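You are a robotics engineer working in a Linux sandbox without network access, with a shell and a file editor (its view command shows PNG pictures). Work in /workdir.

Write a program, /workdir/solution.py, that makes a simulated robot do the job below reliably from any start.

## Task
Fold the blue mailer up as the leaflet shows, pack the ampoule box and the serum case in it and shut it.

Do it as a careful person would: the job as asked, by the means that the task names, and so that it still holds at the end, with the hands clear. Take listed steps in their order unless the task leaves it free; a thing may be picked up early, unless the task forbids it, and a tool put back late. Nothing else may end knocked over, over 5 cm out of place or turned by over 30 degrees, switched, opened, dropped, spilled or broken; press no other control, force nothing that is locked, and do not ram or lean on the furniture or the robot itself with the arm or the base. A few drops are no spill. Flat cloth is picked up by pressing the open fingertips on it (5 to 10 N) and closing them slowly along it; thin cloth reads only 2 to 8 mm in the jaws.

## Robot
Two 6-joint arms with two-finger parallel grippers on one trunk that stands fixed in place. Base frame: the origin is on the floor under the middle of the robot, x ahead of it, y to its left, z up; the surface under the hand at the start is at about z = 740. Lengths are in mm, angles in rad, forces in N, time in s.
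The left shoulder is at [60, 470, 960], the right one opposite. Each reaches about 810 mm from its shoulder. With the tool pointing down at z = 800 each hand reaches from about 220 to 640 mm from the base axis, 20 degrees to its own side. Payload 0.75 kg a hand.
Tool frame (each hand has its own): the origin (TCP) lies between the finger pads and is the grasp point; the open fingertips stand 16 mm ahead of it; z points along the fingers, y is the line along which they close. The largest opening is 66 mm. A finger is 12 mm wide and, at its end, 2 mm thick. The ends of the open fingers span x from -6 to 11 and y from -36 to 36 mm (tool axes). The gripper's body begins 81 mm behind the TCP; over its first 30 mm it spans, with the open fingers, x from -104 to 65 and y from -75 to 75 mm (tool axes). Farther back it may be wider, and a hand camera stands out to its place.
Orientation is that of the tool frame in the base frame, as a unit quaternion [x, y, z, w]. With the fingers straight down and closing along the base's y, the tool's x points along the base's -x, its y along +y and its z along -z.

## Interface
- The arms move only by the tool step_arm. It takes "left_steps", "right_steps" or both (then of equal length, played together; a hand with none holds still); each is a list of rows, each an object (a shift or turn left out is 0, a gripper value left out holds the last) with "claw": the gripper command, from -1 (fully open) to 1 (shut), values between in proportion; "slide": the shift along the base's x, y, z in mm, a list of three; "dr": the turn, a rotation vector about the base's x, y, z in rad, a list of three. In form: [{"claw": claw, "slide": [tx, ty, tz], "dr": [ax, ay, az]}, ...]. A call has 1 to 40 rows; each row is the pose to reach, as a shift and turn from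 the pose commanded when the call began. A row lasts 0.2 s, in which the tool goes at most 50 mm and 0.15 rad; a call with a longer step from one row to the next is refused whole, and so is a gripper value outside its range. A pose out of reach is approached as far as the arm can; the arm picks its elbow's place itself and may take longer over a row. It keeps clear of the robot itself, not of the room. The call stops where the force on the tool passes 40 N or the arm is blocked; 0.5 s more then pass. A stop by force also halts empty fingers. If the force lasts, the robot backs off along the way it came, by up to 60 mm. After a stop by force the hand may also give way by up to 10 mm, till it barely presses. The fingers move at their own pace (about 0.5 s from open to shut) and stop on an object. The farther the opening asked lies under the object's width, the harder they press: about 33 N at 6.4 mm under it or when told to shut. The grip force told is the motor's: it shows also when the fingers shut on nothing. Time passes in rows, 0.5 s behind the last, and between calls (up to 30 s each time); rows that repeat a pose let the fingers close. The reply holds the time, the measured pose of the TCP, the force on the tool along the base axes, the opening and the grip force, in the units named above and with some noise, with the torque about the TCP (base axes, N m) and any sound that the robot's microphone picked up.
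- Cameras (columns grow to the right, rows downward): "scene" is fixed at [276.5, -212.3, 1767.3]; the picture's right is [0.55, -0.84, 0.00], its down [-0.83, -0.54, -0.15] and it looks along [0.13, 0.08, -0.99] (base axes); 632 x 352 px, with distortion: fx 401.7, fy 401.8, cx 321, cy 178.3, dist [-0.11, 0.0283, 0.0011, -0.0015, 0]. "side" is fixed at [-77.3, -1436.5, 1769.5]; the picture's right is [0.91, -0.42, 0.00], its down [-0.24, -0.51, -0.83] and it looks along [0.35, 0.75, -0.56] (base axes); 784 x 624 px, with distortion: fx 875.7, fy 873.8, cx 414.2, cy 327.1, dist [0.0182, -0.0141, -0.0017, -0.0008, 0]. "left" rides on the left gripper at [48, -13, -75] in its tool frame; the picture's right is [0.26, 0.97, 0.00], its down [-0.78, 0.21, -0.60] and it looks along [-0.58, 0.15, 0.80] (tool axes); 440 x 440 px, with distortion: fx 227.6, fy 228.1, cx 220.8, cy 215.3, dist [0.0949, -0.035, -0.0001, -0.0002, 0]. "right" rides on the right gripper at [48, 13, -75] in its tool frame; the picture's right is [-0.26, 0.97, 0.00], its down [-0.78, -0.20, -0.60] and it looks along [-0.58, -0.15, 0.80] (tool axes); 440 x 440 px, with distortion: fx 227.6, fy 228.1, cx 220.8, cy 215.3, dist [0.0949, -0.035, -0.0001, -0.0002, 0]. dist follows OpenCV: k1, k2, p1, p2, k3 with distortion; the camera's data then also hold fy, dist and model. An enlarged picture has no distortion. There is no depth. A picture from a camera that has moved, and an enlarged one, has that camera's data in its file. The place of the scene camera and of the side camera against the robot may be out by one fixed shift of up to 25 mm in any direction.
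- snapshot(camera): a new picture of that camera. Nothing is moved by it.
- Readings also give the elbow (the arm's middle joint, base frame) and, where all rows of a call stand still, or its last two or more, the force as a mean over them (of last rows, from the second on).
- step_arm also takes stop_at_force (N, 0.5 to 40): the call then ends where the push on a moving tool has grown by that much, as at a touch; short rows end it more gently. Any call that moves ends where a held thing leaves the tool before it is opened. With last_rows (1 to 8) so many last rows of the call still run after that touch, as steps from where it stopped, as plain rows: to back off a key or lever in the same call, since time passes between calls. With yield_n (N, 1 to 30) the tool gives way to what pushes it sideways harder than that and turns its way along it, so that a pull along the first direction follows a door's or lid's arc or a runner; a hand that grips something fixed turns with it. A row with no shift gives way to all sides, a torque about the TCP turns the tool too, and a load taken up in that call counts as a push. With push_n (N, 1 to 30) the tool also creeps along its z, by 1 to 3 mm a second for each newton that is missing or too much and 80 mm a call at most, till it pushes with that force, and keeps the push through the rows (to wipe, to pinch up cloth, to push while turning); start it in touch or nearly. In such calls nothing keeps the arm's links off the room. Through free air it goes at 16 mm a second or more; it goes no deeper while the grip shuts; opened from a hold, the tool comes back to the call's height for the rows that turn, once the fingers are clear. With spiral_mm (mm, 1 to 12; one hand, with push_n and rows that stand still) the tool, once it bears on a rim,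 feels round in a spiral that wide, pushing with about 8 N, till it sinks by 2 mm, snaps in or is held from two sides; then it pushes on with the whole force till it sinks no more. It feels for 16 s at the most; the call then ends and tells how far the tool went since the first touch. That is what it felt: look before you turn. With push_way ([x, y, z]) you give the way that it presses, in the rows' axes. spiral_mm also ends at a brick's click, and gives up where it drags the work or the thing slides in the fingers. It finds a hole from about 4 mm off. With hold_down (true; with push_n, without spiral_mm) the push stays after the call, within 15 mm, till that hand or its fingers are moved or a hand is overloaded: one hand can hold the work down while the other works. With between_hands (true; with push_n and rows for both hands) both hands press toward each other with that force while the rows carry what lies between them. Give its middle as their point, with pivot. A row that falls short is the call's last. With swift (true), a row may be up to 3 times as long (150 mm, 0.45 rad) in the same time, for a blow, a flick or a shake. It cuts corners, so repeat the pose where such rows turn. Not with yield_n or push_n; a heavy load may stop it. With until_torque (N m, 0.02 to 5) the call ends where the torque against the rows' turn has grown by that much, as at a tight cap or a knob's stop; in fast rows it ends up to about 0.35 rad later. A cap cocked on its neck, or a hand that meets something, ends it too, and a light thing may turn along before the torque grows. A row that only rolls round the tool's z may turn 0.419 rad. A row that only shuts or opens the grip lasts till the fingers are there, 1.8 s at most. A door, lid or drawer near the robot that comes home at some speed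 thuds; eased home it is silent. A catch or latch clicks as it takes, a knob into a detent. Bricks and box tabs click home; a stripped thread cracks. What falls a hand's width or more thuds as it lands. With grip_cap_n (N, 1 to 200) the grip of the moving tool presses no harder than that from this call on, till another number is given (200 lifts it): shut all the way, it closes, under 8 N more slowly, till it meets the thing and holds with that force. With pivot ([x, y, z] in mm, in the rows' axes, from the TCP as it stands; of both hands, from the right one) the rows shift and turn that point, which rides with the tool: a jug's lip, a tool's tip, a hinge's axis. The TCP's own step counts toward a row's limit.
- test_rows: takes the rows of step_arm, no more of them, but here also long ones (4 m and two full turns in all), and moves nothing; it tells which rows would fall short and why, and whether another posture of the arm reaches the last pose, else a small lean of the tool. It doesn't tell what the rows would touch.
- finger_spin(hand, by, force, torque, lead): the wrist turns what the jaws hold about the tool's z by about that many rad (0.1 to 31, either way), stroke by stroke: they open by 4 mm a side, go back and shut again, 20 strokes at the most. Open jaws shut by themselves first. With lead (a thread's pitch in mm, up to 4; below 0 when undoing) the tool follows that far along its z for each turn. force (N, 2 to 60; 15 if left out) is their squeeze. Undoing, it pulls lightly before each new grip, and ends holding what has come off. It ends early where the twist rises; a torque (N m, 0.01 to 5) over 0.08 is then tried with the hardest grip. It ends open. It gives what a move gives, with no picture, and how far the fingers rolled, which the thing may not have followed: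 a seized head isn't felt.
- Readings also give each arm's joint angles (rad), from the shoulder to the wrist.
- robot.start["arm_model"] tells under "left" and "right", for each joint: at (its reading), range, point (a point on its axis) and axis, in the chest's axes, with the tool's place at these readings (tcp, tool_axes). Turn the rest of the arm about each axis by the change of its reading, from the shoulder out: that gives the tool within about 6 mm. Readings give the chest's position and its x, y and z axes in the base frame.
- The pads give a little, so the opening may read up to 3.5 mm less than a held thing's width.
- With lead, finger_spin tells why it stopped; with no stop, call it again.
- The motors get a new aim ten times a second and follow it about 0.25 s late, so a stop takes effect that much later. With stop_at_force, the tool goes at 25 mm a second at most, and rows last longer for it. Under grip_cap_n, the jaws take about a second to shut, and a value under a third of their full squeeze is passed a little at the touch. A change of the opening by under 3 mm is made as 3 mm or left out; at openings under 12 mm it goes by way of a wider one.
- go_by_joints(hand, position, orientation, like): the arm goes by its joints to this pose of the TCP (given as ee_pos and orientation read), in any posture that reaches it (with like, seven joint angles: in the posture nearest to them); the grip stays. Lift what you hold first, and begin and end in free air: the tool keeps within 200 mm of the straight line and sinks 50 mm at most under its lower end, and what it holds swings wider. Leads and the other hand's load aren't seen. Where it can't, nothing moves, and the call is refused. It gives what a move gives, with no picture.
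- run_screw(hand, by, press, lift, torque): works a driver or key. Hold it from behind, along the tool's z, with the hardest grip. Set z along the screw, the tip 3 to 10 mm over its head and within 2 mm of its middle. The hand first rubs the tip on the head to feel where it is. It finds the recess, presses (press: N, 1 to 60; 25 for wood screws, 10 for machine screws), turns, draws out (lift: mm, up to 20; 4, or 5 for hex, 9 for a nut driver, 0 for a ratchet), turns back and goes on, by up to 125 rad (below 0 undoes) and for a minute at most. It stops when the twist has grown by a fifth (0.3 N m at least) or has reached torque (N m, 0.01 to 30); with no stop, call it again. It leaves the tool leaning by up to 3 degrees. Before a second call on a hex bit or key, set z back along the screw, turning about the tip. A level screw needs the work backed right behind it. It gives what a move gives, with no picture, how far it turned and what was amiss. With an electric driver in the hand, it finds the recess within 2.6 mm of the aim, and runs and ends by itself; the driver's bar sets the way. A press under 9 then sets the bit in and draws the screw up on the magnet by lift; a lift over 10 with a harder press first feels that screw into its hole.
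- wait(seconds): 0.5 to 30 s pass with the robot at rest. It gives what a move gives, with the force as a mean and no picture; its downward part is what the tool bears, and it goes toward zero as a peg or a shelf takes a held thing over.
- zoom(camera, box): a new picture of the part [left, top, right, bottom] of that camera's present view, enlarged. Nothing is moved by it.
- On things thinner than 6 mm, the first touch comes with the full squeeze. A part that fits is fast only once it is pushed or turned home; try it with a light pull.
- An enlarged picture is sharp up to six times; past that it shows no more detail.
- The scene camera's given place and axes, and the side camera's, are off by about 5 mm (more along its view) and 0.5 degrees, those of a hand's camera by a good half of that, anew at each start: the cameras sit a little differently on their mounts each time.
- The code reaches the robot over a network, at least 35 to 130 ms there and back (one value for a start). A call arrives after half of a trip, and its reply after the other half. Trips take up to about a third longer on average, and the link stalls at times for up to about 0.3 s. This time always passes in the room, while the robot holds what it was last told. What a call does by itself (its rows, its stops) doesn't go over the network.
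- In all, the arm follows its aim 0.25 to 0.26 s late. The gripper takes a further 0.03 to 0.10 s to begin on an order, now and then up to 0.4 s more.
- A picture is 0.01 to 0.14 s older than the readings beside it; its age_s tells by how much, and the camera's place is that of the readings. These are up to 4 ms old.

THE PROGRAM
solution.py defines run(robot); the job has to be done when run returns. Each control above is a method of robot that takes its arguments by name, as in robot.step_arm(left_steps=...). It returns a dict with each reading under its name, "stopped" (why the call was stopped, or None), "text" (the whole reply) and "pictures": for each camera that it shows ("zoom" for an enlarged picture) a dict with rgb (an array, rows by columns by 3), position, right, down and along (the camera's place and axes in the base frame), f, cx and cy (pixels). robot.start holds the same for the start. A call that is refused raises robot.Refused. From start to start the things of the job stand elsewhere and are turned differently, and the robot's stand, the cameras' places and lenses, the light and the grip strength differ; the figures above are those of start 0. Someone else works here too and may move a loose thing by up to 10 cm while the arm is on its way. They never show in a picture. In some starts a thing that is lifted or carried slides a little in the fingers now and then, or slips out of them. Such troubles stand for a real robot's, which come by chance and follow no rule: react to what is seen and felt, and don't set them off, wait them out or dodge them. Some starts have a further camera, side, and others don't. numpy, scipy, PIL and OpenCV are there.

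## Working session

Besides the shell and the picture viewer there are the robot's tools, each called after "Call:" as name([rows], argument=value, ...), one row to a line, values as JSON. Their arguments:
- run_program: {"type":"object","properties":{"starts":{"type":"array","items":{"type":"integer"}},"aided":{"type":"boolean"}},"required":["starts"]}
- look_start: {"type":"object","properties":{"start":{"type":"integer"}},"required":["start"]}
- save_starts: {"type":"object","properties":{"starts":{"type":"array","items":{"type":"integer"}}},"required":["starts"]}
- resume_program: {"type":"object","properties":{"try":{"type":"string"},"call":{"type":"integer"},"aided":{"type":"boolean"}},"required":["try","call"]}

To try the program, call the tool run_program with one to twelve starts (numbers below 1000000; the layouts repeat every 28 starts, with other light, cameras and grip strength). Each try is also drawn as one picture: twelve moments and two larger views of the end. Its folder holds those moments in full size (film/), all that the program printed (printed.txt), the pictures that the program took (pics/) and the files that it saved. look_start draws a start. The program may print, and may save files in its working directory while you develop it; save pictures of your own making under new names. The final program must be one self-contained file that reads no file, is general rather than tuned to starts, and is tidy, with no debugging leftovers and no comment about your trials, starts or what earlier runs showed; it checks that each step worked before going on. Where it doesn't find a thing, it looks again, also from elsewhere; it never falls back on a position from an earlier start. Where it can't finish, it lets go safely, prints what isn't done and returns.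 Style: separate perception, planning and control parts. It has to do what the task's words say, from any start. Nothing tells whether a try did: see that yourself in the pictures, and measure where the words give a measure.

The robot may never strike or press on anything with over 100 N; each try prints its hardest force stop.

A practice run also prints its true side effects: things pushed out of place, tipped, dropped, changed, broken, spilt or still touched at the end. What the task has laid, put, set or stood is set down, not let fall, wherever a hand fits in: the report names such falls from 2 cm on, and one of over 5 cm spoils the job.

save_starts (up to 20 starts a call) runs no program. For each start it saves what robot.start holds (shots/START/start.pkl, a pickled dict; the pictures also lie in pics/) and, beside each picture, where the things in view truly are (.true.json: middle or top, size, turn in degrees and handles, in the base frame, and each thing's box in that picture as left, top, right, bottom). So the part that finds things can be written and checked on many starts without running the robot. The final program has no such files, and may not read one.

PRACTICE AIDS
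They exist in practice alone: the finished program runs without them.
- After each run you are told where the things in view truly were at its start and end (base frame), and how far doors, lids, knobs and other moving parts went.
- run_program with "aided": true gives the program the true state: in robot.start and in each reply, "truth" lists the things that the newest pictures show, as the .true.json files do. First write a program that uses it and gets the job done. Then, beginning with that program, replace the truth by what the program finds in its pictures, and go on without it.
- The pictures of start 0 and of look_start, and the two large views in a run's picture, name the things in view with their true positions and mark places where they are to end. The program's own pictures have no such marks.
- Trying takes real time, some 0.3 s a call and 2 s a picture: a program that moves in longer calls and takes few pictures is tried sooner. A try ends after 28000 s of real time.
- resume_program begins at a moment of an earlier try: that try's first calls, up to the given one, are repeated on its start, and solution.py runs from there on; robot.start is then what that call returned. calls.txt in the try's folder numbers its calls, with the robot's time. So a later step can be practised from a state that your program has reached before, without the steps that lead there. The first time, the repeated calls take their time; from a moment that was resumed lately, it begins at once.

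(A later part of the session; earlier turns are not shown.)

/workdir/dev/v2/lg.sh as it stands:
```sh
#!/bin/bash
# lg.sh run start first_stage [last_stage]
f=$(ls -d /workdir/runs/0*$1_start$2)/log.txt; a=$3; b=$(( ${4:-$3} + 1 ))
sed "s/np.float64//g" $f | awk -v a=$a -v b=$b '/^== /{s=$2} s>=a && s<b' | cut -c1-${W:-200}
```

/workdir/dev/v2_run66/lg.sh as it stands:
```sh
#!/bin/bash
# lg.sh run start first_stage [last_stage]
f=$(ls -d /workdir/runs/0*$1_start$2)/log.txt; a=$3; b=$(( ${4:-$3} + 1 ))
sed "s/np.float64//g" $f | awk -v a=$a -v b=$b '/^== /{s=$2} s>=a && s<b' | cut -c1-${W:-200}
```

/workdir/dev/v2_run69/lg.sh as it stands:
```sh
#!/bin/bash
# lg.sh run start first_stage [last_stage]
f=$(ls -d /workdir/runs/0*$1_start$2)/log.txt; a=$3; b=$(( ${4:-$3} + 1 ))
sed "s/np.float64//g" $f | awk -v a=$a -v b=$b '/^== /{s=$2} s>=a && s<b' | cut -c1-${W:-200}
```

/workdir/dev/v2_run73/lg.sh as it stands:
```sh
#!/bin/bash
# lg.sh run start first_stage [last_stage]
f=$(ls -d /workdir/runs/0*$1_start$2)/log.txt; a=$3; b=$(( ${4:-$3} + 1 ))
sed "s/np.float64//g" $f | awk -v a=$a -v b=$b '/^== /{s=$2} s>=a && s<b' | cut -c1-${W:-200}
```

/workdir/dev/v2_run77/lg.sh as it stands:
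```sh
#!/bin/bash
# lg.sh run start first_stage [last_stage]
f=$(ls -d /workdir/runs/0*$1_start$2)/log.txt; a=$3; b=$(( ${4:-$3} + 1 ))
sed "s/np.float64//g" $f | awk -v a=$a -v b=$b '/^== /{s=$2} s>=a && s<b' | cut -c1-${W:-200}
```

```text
truly, parts that move: blue mailer left front ear turns from 90 (shut) to 0 (open) degrees: -0 at the start, -0.3 to 148.9 on the way, 89.5 at the end; blue mailer front wall turns from 90 (shut) to 0 (open) degrees: 0 at the start, 0 to 133.5 on the way, 89.1 at the end; blue mailer left outer wall turns from 90 (shut) to 0 (open) degrees: -0 at the start, -2.2 to 90.4 on the way, 89.6 at the end; blue mailer left wall top turns from 90 (shut) to 0 (open) degrees: 0 at the start, 0 to 99.6 on the way, 94 at the end; blue mailer left inner wall turns from 90 (shut) to 0 (open) degrees: 0 at the start, 0 to 110.7 on the way, 85.2 at the end; blue mailer right back ear turns from 90 (shut) to 0 (open) degrees: 0 at the start, -0.8 to 144.5 on the way, 89.5 at the end; blue mailer right inner wall turns from 90 (shut) to 0 (open) degrees: 0 at the start, 0 to 109.3 on the way, 86.4 at the end; blue mailer right wall top turns from 90 (shut) to 0 (open) degrees: 0 at the start, 0 to 98.6 on the way, 93 at the end
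 829 look r v3 sh 0.97 0.96~0.3 0.95~0.3 at 383 -55 -87 lid=89/? tuck=87/?
The mailer is folded, packed and shut.
 829 WITHDRAW it did not come out right
end call 832 t 1910 cpu 232

start 17: the program ran to its end; ended at 934 s after 533 calls; force stops 0; side effects: none; picture: runs/077_start17/film.png
truly, at the start (base frame, mm): blue mailer middle [313.0, -154.0, 741.0], turned -125.0 degrees; ampoule box middle [447.0, 170.0, 749.0], turned -1.0 degrees; blue mailer inside top [316.0, -157.0, 743.0], turned -125.0 degrees; serum case middle [287.0, -441.0, 749.0], turned -88.0 degrees; blue mailer left front ear middle [307.0, -9.0, 741.0], turned to -0.0 degrees (shut 90.0, open 0.0); blue mailer left outer wall middle [384.0, -53.0, 741.0], turned to -0.0 degrees (shut 90.0, open 0.0); blue mailer front wall middle [240.0, -103.0, 741.0], turned to 0.0 degrees (shut 90.0, open 0.0); blue mailer left wall top middle [403.0, -25.0, 741.0], turned to 0.0 degrees (shut 90.0, open 0.0); blue mailer left inner wall middle [422.0, 3.0, 741.0], turned to 0.0 degrees (shut 90.0, open 0.0); blue mailer left back ear middle [452.0, -109.0, 741.0], turned to 0.0 degrees (shut 90.0, open 0.0); blue mailer back wall middle [387.0, -206.0, 741.0], turned to -0.0 degrees (shut 90.0, open 0.0); blue mailer right front ear middle [174.0, -199.0, 741.0], turned to -0.0 degrees (shut 90.0, open 0.0); blue mailer right outer wall middle [242.0, -256.0, 741.0], turned to -0.0 degrees (shut 90.0, open 0.0); blue mailer right lid wing middle [400.0, -342.0, 741.0], turned to 0.0 degrees (shut 90.0, open 0.0); blue mailer right back ear middle [319.0, -300.0, 741.0], turned to 0.0 degrees (shut 90.0, open 0.0); blue mailer right wall top middle [223.0, -284.0, 741.0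], turned to 0.0 degrees (shut 90.0, open 0.0)
truly, at the end (base frame, mm): blue mailer middle [314.0, -80.0, 742.0], turned -124.0 degrees; ampoule box middle [555.0, 241.0, 749.0], turned 44.0 degrees; blue mailer inside top [317.0, -82.0, 743.0], turned -124.0 degrees; serum case middle [287.0, -441.0, 749.0], turned -88.0 degrees; element middle [260.0, 505.0, 762.0], turned -90.0 degrees; scrap tray middle [310.0, 360.0, 755.0], turned -90.0 degrees; clogged element middle [410.0, 510.0, 762.0], turned -90.0 degrees; blue mailer right lid wing middle [402.0, -267.0, 742.0], turned to 0.0 degrees (shut 90.0, open 0.0); blue mailer right back ear middle [321.0, -226.0, 742.0], turned to 0.0 degrees (shut 90.0, open 0.0); blue mailer right inner wall middle [205.0, -237.0, 742.0], turned to -0.0 degrees (shut 90.0, open 0.0); blue mailer right wall top middle [224.0, -210.0, 742.0], turned to -0.0 degrees (shut 90.0, open 0.0); blue mailer right outer wall middle [243.0, -182.0, 742.0], turned to 0.0 degrees (shut 90.0, open 0.0); blue mailer lid middle [460.0, -180.0, 742.0], turned to 0.0 degrees (shut 90.0, open 0.0); blue mailer tuck flap middle [529.0, -228.0, 742.0], turned to -0.0 degrees (shut 90.0, open 0.0); demister leaflet middle [659.0, 580.0, 873.0], turned -90.0 degrees; blue mailer back wall middle [388.0, -131.0, 742.0], turned to -0.0 degrees (shut 90.0, open 0.0)
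truly, parts that move: blue mailer left front ear turns from 90 (shut) to 0 (open) degrees: -0 at the start, -0 to 0.2 on the way, 0.2 at the end; blue mailer left outer wall turns from 90 (shut) to 0 (open) degrees: -0 at the start, -0.1 to 0.1 on the way, -0 at the end; blue mailer front wall turns from 90 (shut) to 0 (open) degrees: 0 at the start, 0 to 0.1 on the way, 0.1 at the end; blue mailer left wall top turns from 90 (shut) to 0 (open) degrees: 0 at the start, 0 to 0.7 on the way, 0.6 at the end; blue mailer left inner wall turns from 90 (shut) to 0 (open) degrees: 0 at the start, 0 to 0 on the way, -0 at the end; blue mailer left back ear turns from 90 (shut) to 0 (open) degrees: 0 at the start, 0 to 0.2 on the way, 0.2 at the end; blue mailer back wall turns from 90 (shut) to 0 (open) degrees: -0 at the start, -0 to -0 on the way, -0 at the end; blue mailer right front ear turns from 90 (shut) to 0 (open) degrees: -0 at the start, -0 to -0 on the way, 0 at the end
ack wall; folding the front wall; folding the back wall; folding the ears in; folding the right wall; folding the left wall; packing the ampoule box; packing the serum case; folding the lid's flaps; shutting the lid.
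 528 WITHDRAW the left hand cannot reach where it has to
end call 533 t 934 cpu 84

start 18: the program ran to its end; ended at 1560 s after 724 calls; force stops 0; side effects: none; picture: runs/077_start18/film.png
truly, at the start (base frame, mm): blue mailer middle [339.0, -180.0, 741.0], turned -58.0 degrees; ampoule box middle [484.0, 132.0, 749.0], turned -66.0 degrees; blue mailer inside top [342.0, -178.0, 743.0], turned -58.0 degrees; serum case middle [387.0, -462.0, 749.0], turned 38.0 degrees; blue mailer left wall top middle [255.0, -46.0, 741.0], turned to 0.0 degrees (shut 90.0, open 0.0); blue mailer left outer wall middle [273.0, -75.0, 741.0], turned to -0.0 degrees (shut 90.0, open 0.0); blue mailer left inner wall middle [237.0, -18.0, 741.0], turned to 0.0 degrees (shut 90.0, open 0.0); blue mailer left back ear middle [352.0, -34.0, 741.0], turned to 0.0 degrees (shut 90.0, open 0.0); blue mailer left front ear middle [202.0, -128.0, 741.0], turned to -0.0 degrees (shut 90.0, open 0.0); blue mailer left lid wing middle [434.0, 4.0, 741.0], turned to 0.0 degrees (shut 90.0, open 0.0); blue mailer back wall middle [415.0, -132.0, 741.0], turned to -0.0 degrees (shut 90.0, open 0.0); blue mailer front wall middle [263.0, -227.0, 741.0], turned to 0.0 degrees (shut 90.0, open 0.0); blue mailer lid middle [489.0, -85.0, 741.0], turned to -0.0 degrees (shut 90.0, open 0.0); blue mailer right inner wall middle [440.0, -342.0, 741.0], turned to 0.0 degrees (shut 90.0, open 0.0); blue mailer right front ear middle [326.0, -325.0, 741.0], turned to -0.0 degrees (shut 90.0, open 0.0); blue mailer right wall top middle [423.0, -313.0, 741.0], turned to 0.0 degrees (shut 90.0, open 0.0)
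truly, at the end (base frame, mm): blue mailer middle [374.0, -62.0, 741.0], turned -91.0 degrees; ampoule box middle [380.0, -23.0, 752.0], turned -4.0 degrees; blue mailer inside top [378.0, -62.0, 743.0], turned -91.0 degrees; serum case middle [380.0, -89.0, 752.0], turned 179.0 degrees; scrap tray middle [360.0, 410.0, 755.0], turned -90.0 degrees; element middle [310.0, 555.0, 762.0], turned -90.0 degrees; clogged element middle [460.0, 560.0, 762.0], turned -90.0 degrees; blue mailer right wall top middle [373.0, -152.0, 802.0], turned to 92.6 degrees (shut 90.0, open 0.0); blue mailer right outer wall middle [373.0, -156.0, 772.0], turned to 89.6 degrees (shut 90.0, open 0.0); blue mailer right front ear middle [339.0, -152.0, 771.0], turned to 89.5 degrees (shut 90.0, open 0.0); blue mailer right inner wall middle [373.0, -148.0, 772.0], turned to 86.7 degrees (shut 90.0, open 0.0); blue mailer right lid wing middle [373.0, -144.0, 778.0], turned to 91.0 degrees (shut 90.0, open 0.0); blue mailer right back ear middle [405.0, -153.0, 770.0], turned to 89.5 degrees (shut 90.0, open 0.0); blue mailer lid middle [375.0, -62.0, 800.0], turned to 91.2 degrees (shut 90.0, open 0.0); blue mailer front wall middle [315.0, -61.0, 772.0], turned to 89.3 degrees (shut 90.0, open 0.0); blue mailer tuck flap middle [318.0, -61.0, 771.0], turned to 88.4 degrees (shut 90.0, open 0.0)
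truly, parts that move: blue mailer left wall top turns from 90 (shut) to 0 (open) degrees: 0 at the start, -0.6 to 99.6 on the way, 94.3 at the end; blue mailer left outer wall turns from 90 (shut) to 0 (open) degrees: -0 at the start, -2.4 to 90.4 on the way, 89.6 at the end; blue mailer left inner wall turns from 90 (shut) to 0 (open) degrees: 0 at the start, 0 to 108.1 on the way, 85 at the end; blue mailer left back ear turns from 90 (shut) to 0 (open) degrees: 0 at the start, -0.3 to 154.6 on the way, 89.5 at the end; blue mailer left front ear turns from 90 (shut) to 0 (open) degrees: -0 at the start, -0.6 to 142.7 on the way, 89.5 at the end; blue mailer left lid wing turns from 90 (shut) to 0 (open) degrees: 0 at the start, -0.6 to 172 on the way, 90.6 at the end; blue mailer back wall turns from 90 (shut) to 0 (open) degrees: -0 at the start, -0 to 91.1 on the way, 91.1 at the end; blue mailer front wall turns from 90 (shut) to 0 (open) degrees: 0 at the start, 0 to 133.7 on the way, 89.3 at the end
 721 look r v2 sh 0.86 0.78~0.7 0.79~0.5 at 381 -60 -91 lid=87/? tuck=88/?
The mailer is folded, packed and shut.
 721 WITHDRAW it did not come out right
end call 724 t 1560 cpu 148

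start 19: the program ran to its end; ended at 1554 s after 706 calls; force stops 0; side effects: none; picture: runs/077_start19/film.png
truly, at the start (base frame, mm): blue mailer middle [337.0, -164.0, 741.0], turned -88.0 degrees; ampoule box middle [343.0, 179.0, 749.0], turned -134.0 degrees; blue mailer inside top [341.0, -164.0, 743.0], turned -88.0 degrees; serum case middle [422.0, -454.0, 749.0], turned 160.0 degrees; blue mailer left outer wall middle [332.0, -40.0, 741.0], turned to -0.0 degrees (shut 90.0, open 0.0); blue mailer left wall top middle [330.0, -6.0, 741.0], turned to 0.0 degrees (shut 90.0, open 0.0); blue mailer left front ear middle [244.0, -52.0, 741.0], turned to -0.0 degrees (shut 90.0, open 0.0); blue mailer left inner wall middle [329.0, 27.0, 741.0], turned to 0.0 degrees (shut 90.0, open 0.0); blue mailer left back ear middle [420.0, -44.0, 741.0], turned to 0.0 degrees (shut 90.0, open 0.0); blue mailer front wall middle [248.0, -168.0, 741.0], turned to 0.0 degrees (shut 90.0, open 0.0); blue mailer right wall top middle [343.0, -322.0, 741.0], turned to 0.0 degrees (shut 90.0, open 0.0); blue mailer back wall middle [427.0, -160.0, 741.0], turned to -0.0 degrees (shut 90.0, open 0.0); blue mailer right outer wall middle [342.0, -288.0, 741.0], turned to -0.0 degrees (shut 90.0, open 0.0); blue mailer right inner wall middle [345.0, -355.0, 741.0], turned to 0.0 degrees (shut 90.0, open 0.0); blue mailer right back ear middle [430.0, -276.0, 741.0], turned to 0.0 degrees (shut 90.0, open 0.0); blue mailer right front ear middle [254.0, -284.0, 741.0], turned to -0.0 degrees (shut 90.0, open 0.0)
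truly, at the end (base frame, mm): blue mailer middle [390.0, -59.0, 741.0], turned -91.0 degrees; ampoule box middle [397.0, -18.0, 752.0], turned 176.0 degrees; blue mailer inside top [394.0, -59.0, 743.0], turned -91.0 degrees; serum case middle [393.0, -78.0, 752.0], turned -1.0 degrees; scrap tray middle [360.0, 410.0, 755.0], turned -90.0 degrees; element middle [310.0, 555.0, 762.0], turned -90.0 degrees; clogged element middle [460.0, 560.0, 762.0], turned -90.0 degrees; blue mailer right wall top middle [389.0, -149.0, 802.0], turned to 93.4 degrees (shut 90.0, open 0.0); blue mailer right lid wing middle [387.0, -140.0, 789.0], turned to 90.9 degrees (shut 90.0, open 0.0); blue mailer right outer wall middle [388.0, -152.0, 772.0], turned to 89.6 degrees (shut 90.0, open 0.0); blue mailer right front ear middle [356.0, -148.0, 771.0], turned to 89.5 degrees (shut 90.0, open 0.0); blue mailer right inner wall middle [389.0, -145.0, 772.0], turned to 85.9 degrees (shut 90.0, open 0.0); blue mailer right back ear middle [422.0, -149.0, 771.0], turned to 89.5 degrees (shut 90.0, open 0.0); blue mailer lid middle [393.0, -59.0, 811.0], turned to 82.1 degrees (shut 90.0, open 0.0); blue mailer tuck flap middle [335.0, -58.0, 792.0], turned to 95.9 degrees (shut 90.0, open 0.0); blue mailer front wall middle [331.0, -58.0, 772.0], turned to 89.6 degrees (shut 90.0, open 0.0)
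truly, parts that move: blue mailer left outer wall turns from 90 (shut) to 0 (open) degrees: -0 at the start, -2.1 to 90.4 on the way, 89.6 at the end; blue mailer left wall top turns from 90 (shut) to 0 (open) degrees: 0 at the start, -0.2 to 99.2 on the way, 92.2 at the end; blue mailer left front ear turns from 90 (shut) to 0 (open) degrees: -0 at the start, -0.8 to 144.8 on the way, 89.5 at the end; blue mailer left inner wall turns from 90 (shut) to 0 (open) degrees: 0 at the start, 0 to 110.9 on the way, 87.1 at the end; blue mailer left back ear turns from 90 (shut) to 0 (open) degrees: 0 at the start, -1.1 to 144.1 on the way, 89.6 at the end; blue mailer front wall turns from 90 (shut) to 0 (open) degrees: 0 at the start, 0 to 134.6 on the way, 89.6 at the end; blue mailer right wall top turns from 90 (shut) to 0 (open) degrees: 0 at the start, 0 to 95.1 on the way, 93.4 at the end; blue mailer back wall turns from 90 (shut) to 0 (open) degrees: -0 at the start, -0 to 90.6 on the way, 89.4 at the end
 703 look r v2 sh 0.89 0.87~0.7 0.81~0.6 at 390 -57 -91 lid=89/? tuck=86/?
The mailer is folded, packed and shut.
 703 WITHDRAW it did not come out right
end call 706 t 1554 cpu 147

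start 20: the program ran to its end; ended at 1545 s after 706 calls; force stops 0; side effects: none; picture: runs/077_start20/film.png
truly, at the start (base frame, mm): blue mailer middle [370.0, -158.0, 741.0], turned -89.0 degrees; ampoule box middle [496.0, 89.0, 749.0], turned 160.0 degrees; blue mailer inside top [374.0, -158.0, 743.0], turned -89.0 degrees; serum case middle [339.0, -447.0, 749.0], turned -158.0 degrees; blue mailer right inner wall middle [374.0, -349.0, 741.0], turned to 0.0 degrees (shut 90.0, open 0.0); blue mailer right wall top middle [373.0, -316.0, 741.0], turned to 0.0 degrees (shut 90.0, open 0.0); blue mailer right outer wall middle [373.0, -282.0, 741.0], turned to -0.0 degrees (shut 90.0, open 0.0); blue mailer right front ear middle [284.0, -276.0, 741.0], turned to -0.0 degrees (shut 90.0, open 0.0); blue mailer right back ear middle [461.0, -272.0, 741.0], turned to 0.0 degrees (shut 90.0, open 0.0); blue mailer left front ear middle [279.0, -44.0, 741.0], turned to -0.0 degrees (shut 90.0, open 0.0); blue mailer left inner wall middle [365.0, 33.0, 741.0], turned to 0.0 degrees (shut 90.0, open 0.0); blue mailer left wall top middle [366.0, 0.0, 741.0], turned to 0.0 degrees (shut 90.0, open 0.0); blue mailer left outer wall middle [367.0, -34.0, 741.0], turned to -0.0 degrees (shut 90.0, open 0.0); blue mailer front wall middle [280.0, -160.0, 741.0], turned to 0.0 degrees (shut 90.0, open 0.0); blue mailer right lid wing middle [550.0, -258.0, 741.0], turned to 0.0 degrees (shut 90.0, open 0.0); blue mailer back wall middle [459.0, -156.0, 741.0], turned to -0.0 degrees (shut 90.0, open 0.0)
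truly, at the end (base frame, mm): blue mailer middle [382.0, -48.0, 742.0], turned -91.0 degrees; ampoule box middle [389.0, -3.0, 752.0], turned 176.0 degrees; blue mailer inside top [386.0, -48.0, 743.0], turned -91.0 degrees; serum case middle [386.0, -71.0, 752.0], turned 1.0 degrees; scrap tray middle [360.0, 410.0, 755.0], turned -90.0 degrees; element middle [310.0, 555.0, 762.0], turned -90.0 degrees; clogged element middle [460.0, 560.0, 762.0], turned -90.0 degrees; blue mailer right wall top middle [381.0, -138.0, 802.0], turned to 93.0 degrees (shut 90.0, open 0.0); blue mailer right outer wall middle [381.0, -142.0, 772.0], turned to 89.6 degrees (shut 90.0, open 0.0); blue mailer right front ear middle [348.0, -138.0, 771.0], turned to 89.5 degrees (shut 90.0, open 0.0); blue mailer right inner wall middle [381.0, -134.0, 772.0], turned to 86.3 degrees (shut 90.0, open 0.0); blue mailer right lid wing middle [381.0, -129.0, 778.0], turned to 92.6 degrees (shut 90.0, open 0.0); blue mailer right back ear middle [413.0, -138.0, 770.0], turned to 89.5 degrees (shut 90.0, open 0.0); blue mailer lid middle [382.0, -48.0, 800.0], turned to 91.1 degrees (shut 90.0, open 0.0); blue mailer left wall top middle [383.0, 42.0, 802.0], turned to 94.9 degrees (shut 90.0, open 0.0)
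truly, parts that move: blue mailer right inner wall turns from 90 (shut) to 0 (open) degrees: 0 at the start, 0 to 110.3 on the way, 86.3 at the end; blue mailer right wall top turns from 90 (shut) to 0 (open) degrees: 0 at the start, 0 to 98.4 on the way, 93 at the end; blue mailer right outer wall turns from 90 (shut) to 0 (open) degrees: -0 at the start, -0.2 to 101.5 on the way, 89.6 at the end; blue mailer right front ear turns from 90 (shut) to 0 (open) degrees: -0 at the start, -0.1 to 140.8 on the way, 89.5 at the end; blue mailer right back ear turns from 90 (shut) to 0 (open) degrees: 0 at the start, -0.3 to 149.8 on the way, 89.5 at the end; blue mailer left front ear turns from 90 (shut) to 0 (open) degrees: -0 at the start, -0.5 to 151.1 on the way, 89.5 at the end; blue mailer left inner wall turns from 90 (shut) to 0 (open) degrees: 0 at the start, 0 to 109.4 on the way, 84.3 at the end; blue mailer left wall top turns from 90 (shut) to 0 (open) degrees: 0 at the start, -1.4 to 98.9 on the way, 94.9 at the end
 703 look r v4 sh 0.92 0.68~0.5 0.88~3.0 at 380 -48 -90 lid=86/? tuck=110/?
The mailer is folded, packed and shut.
 703 WITHDRAW it did not come out right
end call 706 t 1546 cpu 198

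start 21: the program ran to its end; ended at 1684 s after 743 calls; force stops 0; side effects: none; picture: runs/077_start21/film.png
truly, at the start (base frame, mm): blue mailer middle [296.0, -135.0, 741.0], turned -99.0 degrees; ampoule box middle [489.0, 150.0, 749.0], turned -90.0 degrees; blue mailer inside top [300.0, -135.0, 743.0], turned -99.0 degrees; serum case middle [274.0, -495.0, 749.0], turned -145.0 degrees; blue mailer left wall top middle [321.0, 21.0, 741.0], turned to 0.0 degrees (shut 90.0, open 0.0); blue mailer left inner wall middle [326.0, 54.0, 741.0], turned to 0.0 degrees (shut 90.0, open 0.0); blue mailer left outer wall middle [316.0, -12.0, 741.0], turned to -0.0 degrees (shut 90.0, open 0.0); blue mailer left back ear middle [402.0, -34.0, 741.0], turned to 0.0 degrees (shut 90.0, open 0.0); blue mailer left front ear middle [227.0, -6.0, 741.0], turned to -0.0 degrees (shut 90.0, open 0.0); blue mailer left lid wing middle [489.0, -60.0, 741.0], turned to 0.0 degrees (shut 90.0, open 0.0); blue mailer back wall middle [385.0, -149.0, 741.0], turned to -0.0 degrees (shut 90.0, open 0.0); blue mailer front wall middle [208.0, -120.0, 741.0], turned to 0.0 degrees (shut 90.0, open 0.0); blue mailer lid middle [471.0, -163.0, 741.0], turned to -0.0 degrees (shut 90.0, open 0.0); blue mailer right inner wall middle [266.0, -323.0, 741.0], turned to 0.0 degrees (shut 90.0, open 0.0); blue mailer right wall top middle [271.0, -290.0, 741.0], turned to 0.0 degrees (shut 90.0, open 0.0); blue mailer right back ear middle [365.0, -263.0, 741.0], turned to 0.0 degrees (shut 90.0, open 0.0)
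truly, at the end (base frame, mm): blue mailer middle [384.0, -49.0, 742.0], turned -92.0 degrees; ampoule box middle [392.0, -2.0, 752.0], turned -6.0 degrees; blue mailer inside top [388.0, -49.0, 743.0], turned -92.0 degrees; serum case middle [387.0, -70.0, 752.0], turned -2.0 degrees; element middle [260.0, 505.0, 762.0], turned -90.0 degrees; scrap tray middle [310.0, 360.0, 755.0], turned -90.0 degrees; clogged element middle [410.0, 510.0, 762.0], turned -90.0 degrees; blue mailer right wall top middle [381.0, -139.0, 802.0], turned to 93.6 degrees (shut 90.0, open 0.0); blue mailer right outer wall middle [381.0, -142.0, 772.0], turned to 89.6 degrees (shut 90.0, open 0.0); blue mailer right front ear middle [348.0, -138.0, 771.0], turned to 89.5 degrees (shut 90.0, open 0.0); blue mailer right inner wall middle [381.0, -135.0, 772.0], turned to 85.7 degrees (shut 90.0, open 0.0); blue mailer right lid wing middle [382.0, -130.0, 778.0], turned to 90.9 degrees (shut 90.0, open 0.0); blue mailer right back ear middle [413.0, -140.0, 770.0], turned to 89.5 degrees (shut 90.0, open 0.0); demister leaflet middle [659.0, 580.0, 873.0], turned -90.0 degrees; blue mailer lid middle [384.0, -49.0, 800.0], turned to 91.4 degrees (shut 90.0, open 0.0); blue mailer left wall top middle [387.0, 42.0, 802.0], turned to 94.9 degrees (shut 90.0, open 0.0)
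truly, parts that move: blue mailer left wall top turns from 90 (shut) to 0 (open) degrees: 0 at the start, -0.4 to 99.4 on the way, 94.9 at the end; blue mailer left inner wall turns from 90 (shut) to 0 (open) degrees: 0 at the start, 0 to 108.6 on the way, 84.3 at the end; blue mailer left outer wall turns from 90 (shut) to 0 (open) degrees: -0 at the start, -2.1 to 90.4 on the way, 89.6 at the end; blue mailer left back ear turns from 90 (shut) to 0 (open) degrees: 0 at the start, -0.8 to 156.2 on the way, 89.5 at the end; blue mailer left front ear turns from 90 (shut) to 0 (open) degrees: -0 at the start, -0.6 to 147.3 on the way, 89.5 at the end; blue mailer left lid wing turns from 90 (shut) to 0 (open) degrees: 0 at the start, -1.2 to 172 on the way, 93.5 at the end; blue mailer back wall turns from 90 (shut) to 0 (open) degrees: -0 at the start, -0 to 90.9 on the way, 90.9 at the end; blue mailer front wall turns from 90 (shut) to 0 (open) degrees: 0 at the start, 0 to 133.6 on the way, 89.5 at the end
 740 look r v2 sh 0.78 0.73~0.8 0.86~0.5 at 385 -49 -92 lid=86/? tuck=89/?
The mailer is folded, packed and shut.
 740 WITHDRAW it did not come out right
end call 743 t 1684 cpu 231

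start 22: the program ran to its end; ended at 1782 s after 804 calls; force stops 1, the hardest at 40 N; side effects: none; picture: runs/077_start22/film.png
truly, at the start (base frame, mm): blue mailer middle [348.0, -91.0, 741.0], turned -62.0 degrees; ampoule box middle [343.0, 208.0, 749.0], turned 130.0 degrees; blue mailer inside top [351.0, -89.0, 743.0], turned -62.0 degrees; serum case middle [368.0, -472.0, 749.0], turned -166.0 degrees; blue mailer left back ear middle [371.0, 53.0, 741.0], turned to 0.0 degrees (shut 90.0, open 0.0); blue mailer left outer wall middle [289.0, 18.0, 741.0], turned to -0.0 degrees (shut 90.0, open 0.0); blue mailer left wall top middle [273.0, 48.0, 741.0], turned to 0.0 degrees (shut 90.0, open 0.0); blue mailer left inner wall middle [258.0, 77.0, 741.0], turned to 0.0 degrees (shut 90.0, open 0.0); blue mailer left lid wing middle [456.0, 85.0, 741.0], turned to 0.0 degrees (shut 90.0, open 0.0); blue mailer back wall middle [427.0, -49.0, 741.0], turned to -0.0 degrees (shut 90.0, open 0.0); blue mailer left front ear middle [215.0, -30.0, 741.0], turned to -0.0 degrees (shut 90.0, open 0.0); blue mailer lid middle [504.0, -8.0, 741.0], turned to -0.0 degrees (shut 90.0, open 0.0); blue mailer right inner wall middle [438.0, -260.0, 741.0], turned to 0.0 degrees (shut 90.0, open 0.0); blue mailer right wall top middle [422.0, -230.0, 741.0], turned to 0.0 degrees (shut 90.0, open 0.0); blue mailer right front ear middle [325.0, -235.0, 741.0], turned to -0.0 degrees (shut 90.0, open 0.0); blue mailer right outer wall middle [406.0, -201.0, 741.0], turned to -0.0 degrees (shut 90.0, open 0.0)
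truly, at the end (base frame, mm): blue mailer middle [388.0, -60.0, 741.0], turned -90.0 degrees; ampoule box middle [397.0, -13.0, 752.0], turned -3.0 degrees; blue mailer inside top [392.0, -60.0, 743.0], turned -90.0 degrees; serum case middle [392.0, -80.0, 752.0], turned -1.0 degrees; scrap tray middle [360.0, 410.0, 755.0], turned -90.0 degrees; element middle [310.0, 555.0, 762.0], turned -90.0 degrees; clogged element middle [460.0, 560.0, 762.0], turned -90.0 degrees; blue mailer right wall top middle [388.0, -150.0, 802.0], turned to 93.2 degrees (shut 90.0, open 0.0); blue mailer right outer wall middle [388.0, -153.0, 772.0], turned to 89.6 degrees (shut 90.0, open 0.0); blue mailer right front ear middle [354.0, -150.0, 771.0], turned to 89.5 degrees (shut 90.0, open 0.0); blue mailer right inner wall middle [388.0, -146.0, 772.0], turned to 86.1 degrees (shut 90.0, open 0.0); blue mailer right lid wing middle [388.0, -141.0, 778.0], turned to 90.6 degrees (shut 90.0, open 0.0); blue mailer right back ear middle [420.0, -150.0, 770.0], turned to 89.5 degrees (shut 90.0, open 0.0); blue mailer lid middle [388.0, -60.0, 800.0], turned to 91.2 degrees (shut 90.0, open 0.0); blue mailer front wall middle [329.0, -59.0, 772.0], turned to 89.2 degrees (shut 90.0, open 0.0); blue mailer tuck flap middle [332.0, -59.0, 771.0], turned to 88.4 degrees (shut 90.0, open 0.0)
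truly, parts that move: blue mailer left back ear turns from 90 (shut) to 0 (open) degrees: 0 at the start, -0.8 to 147.1 on the way, 89.5 at the end; blue mailer left outer wall turns from 90 (shut) to 0 (open) degrees: -0 at the start, -1.5 to 90.4 on the way, 89.6 at the end; blue mailer left wall top turns from 90 (shut) to 0 (open) degrees: 0 at the start, -0.3 to 99.3 on the way, 94.5 at the end; blue mailer left inner wall turns from 90 (shut) to 0 (open) degrees: 0 at the start, 0 to 108.6 on the way, 84.8 at the end; blue mailer left lid wing turns from 90 (shut) to 0 (open) degrees: 0 at the start, -0.8 to 172 on the way, 90.6 at the end; blue mailer back wall turns from 90 (shut) to 0 (open) degrees: -0 at the start, -0 to 91.5 on the way, 91.1 at the end; blue mailer left front ear turns from 90 (shut) to 0 (open) degrees: -0 at the start, -0.5 to 145.5 on the way, 89.5 at the end; blue mailer lid turns from 90 (shut) to 0 (open) degrees: -0 at the start, -3.1 to 91.2 on the way, 91.2 at the end
 801 look r v2 sh 0.76 0.60~1.0 0.63~0.6 at 382 -55 -90 lid=78/? tuck=90/?
The mailer is folded, packed and shut.
 801 WITHDRAW it did not come out right
end call 804 t 1782 cpu 167

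start 23: the program ran to its end; ended at 1983 s after 916 calls; force stops 2, the hardest at 40 N; side effects: none; picture: runs/077_start23/film.png
truly, at the start (base frame, mm): blue mailer middle [330.0, -168.0, 741.0], turned -83.0 degrees; ampoule box middle [418.0, 161.0, 749.0], turned -40.0 degrees; blue mailer inside top [334.0, -168.0, 743.0], turned -83.0 degrees; serum case middle [371.0, -475.0, 749.0], turned 88.0 degrees; blue mailer right inner wall middle [354.0, -358.0, 741.0], turned to 0.0 degrees (shut 90.0, open 0.0); blue mailer right wall top middle [350.0, -325.0, 741.0], turned to 0.0 degrees (shut 90.0, open 0.0); blue mailer right outer wall middle [345.0, -291.0, 741.0], turned to -0.0 degrees (shut 90.0, open 0.0); blue mailer left wall top middle [311.0, -11.0, 741.0], turned to 0.0 degrees (shut 90.0, open 0.0); blue mailer left outer wall middle [315.0, -45.0, 741.0], turned to -0.0 degrees (shut 90.0, open 0.0); blue mailer left inner wall middle [307.0, 22.0, 741.0], turned to 0.0 degrees (shut 90.0, open 0.0); blue mailer right front ear middle [257.0, -294.0, 741.0], turned to -0.0 degrees (shut 90.0, open 0.0); blue mailer left front ear middle [229.0, -64.0, 741.0], turned to -0.0 degrees (shut 90.0, open 0.0); blue mailer right back ear middle [432.0, -273.0, 741.0], turned to 0.0 degrees (shut 90.0, open 0.0); blue mailer left back ear middle [404.0, -42.0, 741.0], turned to 0.0 degrees (shut 90.0, open 0.0); blue mailer front wall middle [242.0, -179.0, 741.0], turned to 0.0 degrees (shut 90.0, open 0.0); blue mailer back wall middle [419.0, -157.0, 741.0], turned to -0.0 degrees (shut 90.0, open 0.0)
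truly, at the end (base frame, mm): blue mailer middle [372.0, -37.0, 741.0], turned -93.0 degrees; ampoule box middle [381.0, 5.0, 752.0], turned 173.0 degrees; blue mailer inside top [376.0, -37.0, 743.0], turned -93.0 degrees; serum case middle [376.0, -61.0, 752.0], turned -4.0 degrees; scrap tray middle [360.0, 410.0, 755.0], turned -90.0 degrees; element middle [310.0, 555.0, 762.0], turned -90.0 degrees; clogged element middle [460.0, 560.0, 762.0], turned -90.0 degrees; blue mailer right wall top middle [367.0, -127.0, 802.0], turned to 93.4 degrees (shut 90.0, open 0.0); blue mailer right outer wall middle [367.0, -131.0, 772.0], turned to 89.6 degrees (shut 90.0, open 0.0); blue mailer right front ear middle [334.0, -126.0, 771.0], turned to 89.5 degrees (shut 90.0, open 0.0); blue mailer right inner wall middle [368.0, -123.0, 772.0], turned to 85.9 degrees (shut 90.0, open 0.0); blue mailer right lid wing middle [368.0, -119.0, 778.0], turned to 90.4 degrees (shut 90.0, open 0.0); blue mailer right back ear middle [400.0, -129.0, 770.0], turned to 89.5 degrees (shut 90.0, open 0.0); blue mailer left wall top middle [377.0, 53.0, 802.0], turned to 93.9 degrees (shut 90.0, open 0.0); blue mailer left front ear middle [344.0, 54.0, 771.0], turned to 89.5 degrees (shut 90.0, open 0.0); blue mailer left outer wall middle [377.0, 56.0, 772.0], turned to 89.6 degrees (shut 90.0, open 0.0)
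truly, parts that move: blue mailer right inner wall turns from 90 (shut) to 0 (open) degrees: 0 at the start, -0.5 to 109.2 on the way, 85.9 at the end; blue mailer right wall top turns from 90 (shut) to 0 (open) degrees: 0 at the start, -0.7 to 99 on the way, 93.4 at the end; blue mailer right outer wall turns from 90 (shut) to 0 (open) degrees: -0 at the start, -0.1 to 102 on the way, 89.6 at the end; blue mailer left wall top turns from 90 (shut) to 0 (open) degrees: 0 at the start, -0.2 to 99.5 on the way, 93.9 at the end; blue mailer left outer wall turns from 90 (shut) to 0 (open) degrees: -0 at the start, -1.9 to 90.4 on the way, 89.6 at the end; blue mailer left inner wall turns from 90 (shut) to 0 (open) degrees: 0 at the start, 0 to 108.8 on the way, 85.4 at the end; blue mailer right front ear turns from 90 (shut) to 0 (open) degrees: -0 at the start, -0.3 to 143.4 on the way, 89.5 at the end; blue mailer left front ear turns from 90 (shut) to 0 (open) degrees: -0 at the start, -0.7 to 144.9 on the way, 89.5 at the end
 913 look r v4 sh 0.87 0.54~0.4 0.95~0.4 at 383 -38 -93 lid=90/? tuck=87/?
The mailer is folded, packed and shut.
 913 WITHDRAW it did not come out right
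end call 916 t 1983 cpu 208

start 24: the program ran to its end; ended at 1595 s after 701 calls; force stops 0; side effects: none; picture: runs/077_start24/film.png
truly, at the start (base frame, mm): blue mailer middle [330.0, -38.0, 741.0], turned -78.0 degrees; ampoule box middle [514.0, 231.0, 749.0], turned 35.0 degrees; blue mailer inside top [334.0, -37.0, 743.0], turned -78.0 degrees; serum case middle [545.0, -447.0, 749.0], turned 122.0 degrees; blue mailer right inner wall middle [371.0, -225.0, 741.0], turned to 0.0 degrees (shut 90.0, open 0.0); blue mailer right wall top middle [364.0, -192.0, 741.0], turned to 0.0 degrees (shut 90.0, open 0.0); blue mailer right outer wall middle [356.0, -159.0, 741.0], turned to -0.0 degrees (shut 90.0, open 0.0); blue mailer right back ear middle [441.0, -133.0, 741.0], turned to 0.0 degrees (shut 90.0, open 0.0); blue mailer left outer wall middle [304.0, 83.0, 741.0], turned to -0.0 degrees (shut 90.0, open 0.0); blue mailer left wall top middle [296.0, 116.0, 741.0], turned to 0.0 degrees (shut 90.0, open 0.0); blue mailer left front ear middle [219.0, 57.0, 741.0], turned to -0.0 degrees (shut 90.0, open 0.0); blue mailer right front ear middle [269.0, -170.0, 741.0], turned to -0.0 degrees (shut 90.0, open 0.0); blue mailer left inner wall middle [289.0, 149.0, 741.0], turned to 0.0 degrees (shut 90.0, open 0.0); blue mailer left back ear middle [391.0, 94.0, 741.0], turned to 0.0 degrees (shut 90.0, open 0.0); blue mailer front wall middle [243.0, -57.0, 741.0], turned to 0.0 degrees (shut 90.0, open 0.0); blue mailer right lid wing middle [527.0, -102.0, 741.0], turned to 0.0 degrees (shut 90.0, open 0.0)
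truly, at the end (base frame, mm): blue mailer middle [375.0, -54.0, 742.0], turned -92.0 degrees; ampoule box middle [381.0, -10.0, 752.0], turned -4.0 degrees; blue mailer inside top [379.0, -54.0, 743.0], turned -92.0 degrees; serum case middle [381.0, -77.0, 752.0], turned 179.0 degrees; scrap tray middle [360.0, 460.0, 755.0], turned -90.0 degrees; element middle [310.0, 605.0, 762.0], turned -90.0 degrees; clogged element middle [460.0, 610.0, 762.0], turned -90.0 degrees; blue mailer right wall top middle [372.0, -144.0, 802.0], turned to 94.0 degrees (shut 90.0, open 0.0); blue mailer right outer wall middle [372.0, -148.0, 772.0], turned to 89.6 degrees (shut 90.0, open 0.0); blue mailer right front ear middle [339.0, -143.0, 771.0], turned to 89.5 degrees (shut 90.0, open 0.0); blue mailer right inner wall middle [372.0, -140.0, 772.0], turned to 85.3 degrees (shut 90.0, open 0.0); blue mailer right back ear middle [404.0, -145.0, 770.0], turned to 89.5 degrees (shut 90.0, open 0.0); blue mailer right lid wing middle [373.0, -132.0, 778.0], turned to 100.8 degrees (shut 90.0, open 0.0); blue mailer lid middle [375.0, -54.0, 800.0], turned to 91.3 degrees (shut 90.0, open 0.0); blue mailer front wall middle [316.0, -52.0, 772.0], turned to 89.4 degrees (shut 90.0, open 0.0); blue mailer tuck flap middle [319.0, -52.0, 771.0], turned to 88.3 degrees (shut 90.0, open 0.0)
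truly, parts that move: blue mailer right inner wall turns from 90 (shut) to 0 (open) degrees: 0 at the start, 0 to 110.7 on the way, 85.3 at the end; blue mailer right wall top turns from 90 (shut) to 0 (open) degrees: 0 at the start, 0 to 96.8 on the way, 94 at the end; blue mailer right outer wall turns from 90 (shut) to 0 (open) degrees: -0 at the start, -0.1 to 102.2 on the way, 89.6 at the end; blue mailer right back ear turns from 90 (shut) to 0 (open) degrees: 0 at the start, -1.1 to 142.4 on the way, 89.5 at the end; blue mailer left outer wall turns from 90 (shut) to 0 (open) degrees: -0 at the start, -2.4 to 90.4 on the way, 89.6 at the end; blue mailer left wall top turns from 90 (shut) to 0 (open) degrees: 0 at the start, -0.1 to 99.6 on the way, 94.9 at the end; blue mailer left front ear turns from 90 (shut) to 0 (open) degrees: -0 at the start, -1.6 to 148.7 on the way, 89.5 at the end; blue mailer right front ear turns from 90 (shut) to 0 (open) degrees: -0 at the start, -1.6 to 141.2 on the way, 89.5 at the end
 698 look r v3 sh 0.91 0.84~0.3 0.72~0.4 at 378 -57 -93 lid=90/? tuck=87/?
The mailer is folded, packed and shut.
 698 WITHDRAW it did not come out right
end call 701 t 1595 cpu 169

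start 25: the program ran to its end; ended at 1969 s after 886 calls; force stops 1, the hardest at 40 N; side effects: none; picture: runs/077_start25/film.png
truly, at the start (base frame, mm): blue mailer middle [309.0, -148.0, 741.0], turned -71.0 degrees; ampoule box middle [311.0, 204.0, 749.0], turned -53.0 degrees; blue mailer inside top [313.0, -147.0, 743.0], turned -71.0 degrees; serum case middle [404.0, -503.0, 749.0], turned -159.0 degrees; blue mailer left wall top middle [259.0, 2.0, 741.0], turned to 0.0 degrees (shut 90.0, open 0.0); blue mailer left inner wall middle [248.0, 33.0, 741.0], turned to 0.0 degrees (shut 90.0, open 0.0); blue mailer left outer wall middle [269.0, -30.0, 741.0], turned to -0.0 degrees (shut 90.0, open 0.0); blue mailer left back ear middle [355.0, -10.0, 741.0], turned to 0.0 degrees (shut 90.0, open 0.0); blue mailer left front ear middle [188.0, -66.0, 741.0], turned to -0.0 degrees (shut 90.0, open 0.0); blue mailer right inner wall middle [370.0, -329.0, 741.0], turned to 0.0 degrees (shut 90.0, open 0.0); blue mailer left lid wing middle [445.0, 8.0, 741.0], turned to 0.0 degrees (shut 90.0, open 0.0); blue mailer right wall top middle [360.0, -297.0, 741.0], turned to 0.0 degrees (shut 90.0, open 0.0); blue mailer back wall middle [394.0, -119.0, 741.0], turned to -0.0 degrees (shut 90.0, open 0.0); blue mailer right outer wall middle [349.0, -265.0, 741.0], turned to -0.0 degrees (shut 90.0, open 0.0); blue mailer right front ear middle [263.0, -286.0, 741.0], turned to -0.0 degrees (shut 90.0, open 0.0); blue mailer front wall middle [225.0, -176.0, 741.0], turned to 0.0 degrees (shut 90.0, open 0.0)
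truly, at the end (base frame, mm): blue mailer middle [382.0, -50.0, 741.0], turned -96.0 degrees; ampoule box middle [392.0, -13.0, 752.0], turned 171.0 degrees; blue mailer inside top [386.0, -50.0, 743.0], turned -96.0 degrees; serum case middle [382.0, -78.0, 752.0], turned -5.0 degrees; scrap tray middle [360.0, 410.0, 755.0], turned -90.0 degrees; element middle [310.0, 555.0, 762.0], turned -90.0 degrees; clogged element middle [460.0, 560.0, 762.0], turned -90.0 degrees; blue mailer right wall top middle [373.0, -140.0, 802.0], turned to 92.6 degrees (shut 90.0, open 0.0); blue mailer right outer wall middle [372.0, -143.0, 772.0], turned to 89.6 degrees (shut 90.0, open 0.0); blue mailer right front ear middle [340.0, -136.0, 771.0], turned to 89.5 degrees (shut 90.0, open 0.0); blue mailer right inner wall middle [373.0, -136.0, 772.0], turned to 86.8 degrees (shut 90.0, open 0.0); blue mailer right lid wing middle [374.0, -131.0, 778.0], turned to 91.1 degrees (shut 90.0, open 0.0); blue mailer right back ear middle [405.0, -143.0, 770.0], turned to 89.5 degrees (shut 90.0, open 0.0); blue mailer lid middle [382.0, -50.0, 800.0], turned to 91.2 degrees (shut 90.0, open 0.0); blue mailer left wall top middle [391.0, 40.0, 802.0], turned to 94.7 degrees (shut 90.0, open 0.0)
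truly, parts that move: blue mailer left wall top turns from 90 (shut) to 0 (open) degrees: 0 at the start, -3.2 to 96.8 on the way, 94.7 at the end; blue mailer left inner wall turns from 90 (shut) to 0 (open) degrees: 0 at the start, 0 to 109.2 on the way, 84.6 at the end; blue mailer left outer wall turns from 90 (shut) to 0 (open) degrees: -0 at the start, -1.8 to 90.4 on the way, 89.6 at the end; blue mailer left back ear turns from 90 (shut) to 0 (open) degrees: 0 at the start, -0.5 to 153.5 on the way, 89.5 at the end; blue mailer left front ear turns from 90 (shut) to 0 (open) degrees: -0 at the start, -0.2 to 147.8 on the way, 89.5 at the end; blue mailer right inner wall turns from 90 (shut) to 0 (open) degrees: 0 at the start, 0 to 109.6 on the way, 86.8 at the end; blue mailer left lid wing turns from 90 (shut) to 0 (open) degrees: 0 at the start, -1 to 172 on the way, 91.3 at the end; blue mailer right wall top turns from 90 (shut) to 0 (open) degrees: 0 at the start, 0 to 99.3 on the way, 92.6 at the end
 883 look r v2 sh 0.94 0.95~0.6 0.94~0.4 at 383 -48 -96 lid=85/? tuck=90/?
The mailer is folded, packed and shut.
 883 WITHDRAW it did not come out right
end call 886 t 1969 cpu 174
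```

```bash
cd /workdir/dev/v2
W=170 ./lg.sh 77 17 0 1 | head -50; for s in 14 15 16 18 19 20 21 22 23 24 25; do echo "--- $s"; W=150 ./lg.sh 77 $s 12 | grep -v "^end\|WITHDRAW it did\|The mailer"; done
```

```text
== 0 finding the mailer (call 1, t 0)
== 1 making room (call 42, t 79)
 45  ampoule box [452.  172.5 749. ] 1 None
 47  ampoule box [452.5 171.  749. ] -1 None
 51  ampoule box [450. 174. 749.] -1 None
 54  ampoule box [450. 173. 749.] 0 None
 58 grip 49.9 held (array([ 0.6, -3. , 10.6]), '0') None
 60 grip 49.9 held (array([ 0.2, -3. , 11.3]), '1') None
 62 grip 49.9 held (array([ 0.1, -3. , 11.5]), '0') None
 64 grip 49.9 held (array([ 0.1, -3. , 11.4]), '0') None
 66 grip 49.9 held (array([ 0.3, -3. , 11.2]), '0') None
 74  ampoule box [558. 252. 749.] 44 None
 76  serum case [ 292.5 -441.   749. ] 92 None
 79 look r v2 sh 0.92 at 317 -154 -124
 80 > left holds outer wall
 90 look r v2 sh 0.92 at 315 -113 -123
 91 > left holds outer wall
 101 look r v2 sh 0.90 at 314 -93 -123
 102 > left holds outer wall
 112 look r v2 sh 0.89 at 314 -87 -123
 113 > left holds outer wall
 123 look r v2 sh 0.89 at 313 -82 -123
--- 14
== 12 shutting the lid (call 691, t 1492)
 694 look r v2 sh 0.92 0.93~0.9 0.96~0.5 at 378 -57 -93 lid=-3/? tuck=52/?
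 714 look r v4 sh 0.93 0.63~0.5 0.78~2.9 at 376 -60 -93 lid=86/? tuck=105/?
--- 15
== 12 shutting the lid (call 717, t 1557)
 720 > left holds wall top, aslant
 727 look r v2 sh 0.79 0.81~1.0 0.74~0.7 at 383 -54 -93 lid=-2/? tuck=53/?
 745 look r v3 sh 0.90 0.73~0.3 0.78~0.4 at 384 -60 -93 lid=90/? tuck=87/?
--- 16
== 12 shutting the lid (call 718, t 1618)
 721 > left holds wall top, aslant
 728 look r v2 sh 0.86 0.96~0.6 0.94~0.4 at 380 -44 -91 lid=1/? tuck=52/?
 744 look r v2 sh 0.88 0.78~0.3 0.78~0.8 at 389 -59 -85 lid=35/? tuck=68/?
 745 > left holds wall top, aslant
 749 > right holds wall top, aslant
 760 look r v2 sh 0.95 at 386 -61 -85
 761 > left holds wall top, aslant
 765 > right holds wall top, aslant
 776 look r v2 sh 0.95 at 381 -60 -86
 776 > left holds wall top, aslant
 783 look r v2 sh 0.84 0.76~0.4 0.62~1.2 at 382 -58 -85 lid=35/? tuck=65/?
 801 look r v3 sh 0.92 0.84~0.3 0.65~0.4 at 382 -55 -87 lid=68/? tuck=87/?
 802 > left holds wall top, aslant
 811 look r v3 sh 0.91 0.87~0.3 0.79~0.5 at 382 -54 -87 lid=40/? tuck=67/?
 829 look r v3 sh 0.97 0.96~0.3 0.95~0.3 at 383 -55 -87 lid=89/? tuck=87/?
--- 18
== 12 shutting the lid (call 702, t 1506)
 705 look r v2 sh 0.89 0.87~1.0 0.87~0.5 at 381 -56 -91 lid=-1/? tuck=52/?
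 721 look r v2 sh 0.86 0.78~0.7 0.79~0.5 at 381 -60 -91 lid=87/? tuck=88/?
--- 19
== 12 shutting the lid (call 670, t 1460)
 673 look r v2 sh 0.92 0.88~1.0 0.94~0.6 at 385 -62 -91 lid=-3/? tuck=52/?
 693 look r v4 sh 0.94 0.83~0.3 0.55~0.7 at 388 -60 -91 lid=81/? tuck=88/?
 693 > right press_lid 
 703 look r v2 sh 0.89 0.87~0.7 0.81~0.6 at 390 -57 -91 lid=89/? tuck=86/?
--- 20
== 12 shutting the lid (call 673, t 1461)
 676 > left holds wall top, aslant
 683 look r v2 sh 0.95 0.97~0.9 0.97~0.5 at 378 -45 -91 lid=-2/? tuck=53/?
 703 look r v4 sh 0.92 0.68~0.5 0.88~3.0 at 380 -48 -90 lid=86/? tuck=110/?
--- 21
== 12 shutting the lid (call 714, t 1606)
 717 > left holds wall top, aslant
 724 look r v2 sh 0.84 0.89~1.2 0.94~0.5 at 383 -47 -92 lid=-2/? tuck=53/?
 740 look r v2 sh 0.78 0.73~0.8 0.86~0.5 at 385 -49 -92 lid=86/? tuck=89/?
--- 22
== 12 shutting the lid (call 772, t 1696)
 775 look r v2 sh 0.83 0.78~0.8 0.76~0.5 at 382 -53 -90 lid=-3/? tuck=53/?
 791 look r v2 sh 0.80 0.75~0.7 0.78~0.6 at 383 -55 -90 lid=83/? tuck=90/?
 791 > right press_lid 
 801 look r v2 sh 0.76 0.60~1.0 0.63~0.6 at 382 -55 -90 lid=78/? tuck=90/?
--- 23
== 12 shutting the lid (call 878, t 1884)
 881 look r v2 sh 0.85 0.82~1.0 0.87~0.7 at 379 -40 -93 lid=-3/? tuck=52/?
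 899 look r v3 sh 0.92 0.86~0.4 0.68~0.4 at 383 -38 -93 lid=70/? tuck=94/?
 899 > right press_lid 
 913 look r v4 sh 0.87 0.54~0.4 0.95~0.4 at 383 -38 -93 lid=90/? tuck=87/?
--- 24
== 12 shutting the lid (call 670, t 1512)
 673 > left holds wall top, aslant
 680 look r v2 sh 0.90 0.91~1.1 0.94~0.6 at 380 -53 -94 lid=-3/? tuck=52/?
 698 look r v3 sh 0.91 0.84~0.3 0.72~0.4 at 378 -57 -93 lid=90/? tuck=87/?
--- 25
== 12 shutting the lid (call 763, t 1665)
 766 look r v2 sh 0.95 0.94~0.9 0.97~0.5 at 383 -51 -95 lid=-3/? tuck=52/?
 784 look r v3 sh 0.91 0.86~0.3 0.69~0.3 at 383 -49 -96 lid=69/? tuck=94/?
 785 > left holds wall top, aslant
 789 > right holds wall top, aslant
 800 look r v2 sh 0.84 at 384 -50 -96
 801 > left holds wall top, aslant
 805 > right holds wall top, aslant
 816 look r v2 sh 0.84 at 383 -50 -96
 817 > left holds wall top, aslant
 821 > right holds wall top, aslant
 832 look r v2 sh 0.85 at 384 -49 -96
 833 > left holds wall top, aslant
 837 > right holds wall top, aslant
 848 look r v2 sh 0.82 at 382 -50 -96
 848 > left holds wall top, aslant
 857 look r v3 sh 0.88 0.77~0.2 0.75~0.5 at 382 -49 -96 lid=39/? tuck=65/?
 873 look r v2 sh 0.95 0.94~0.6 0.94~0.4 at 382 -48 -96 lid=85/? tuck=90/?
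 873 > right press_lid 
 883 look r v2 sh 0.94 0.95~0.6 0.94~0.4 at 383 -48 -96 lid=85/? tuck=90/?
```

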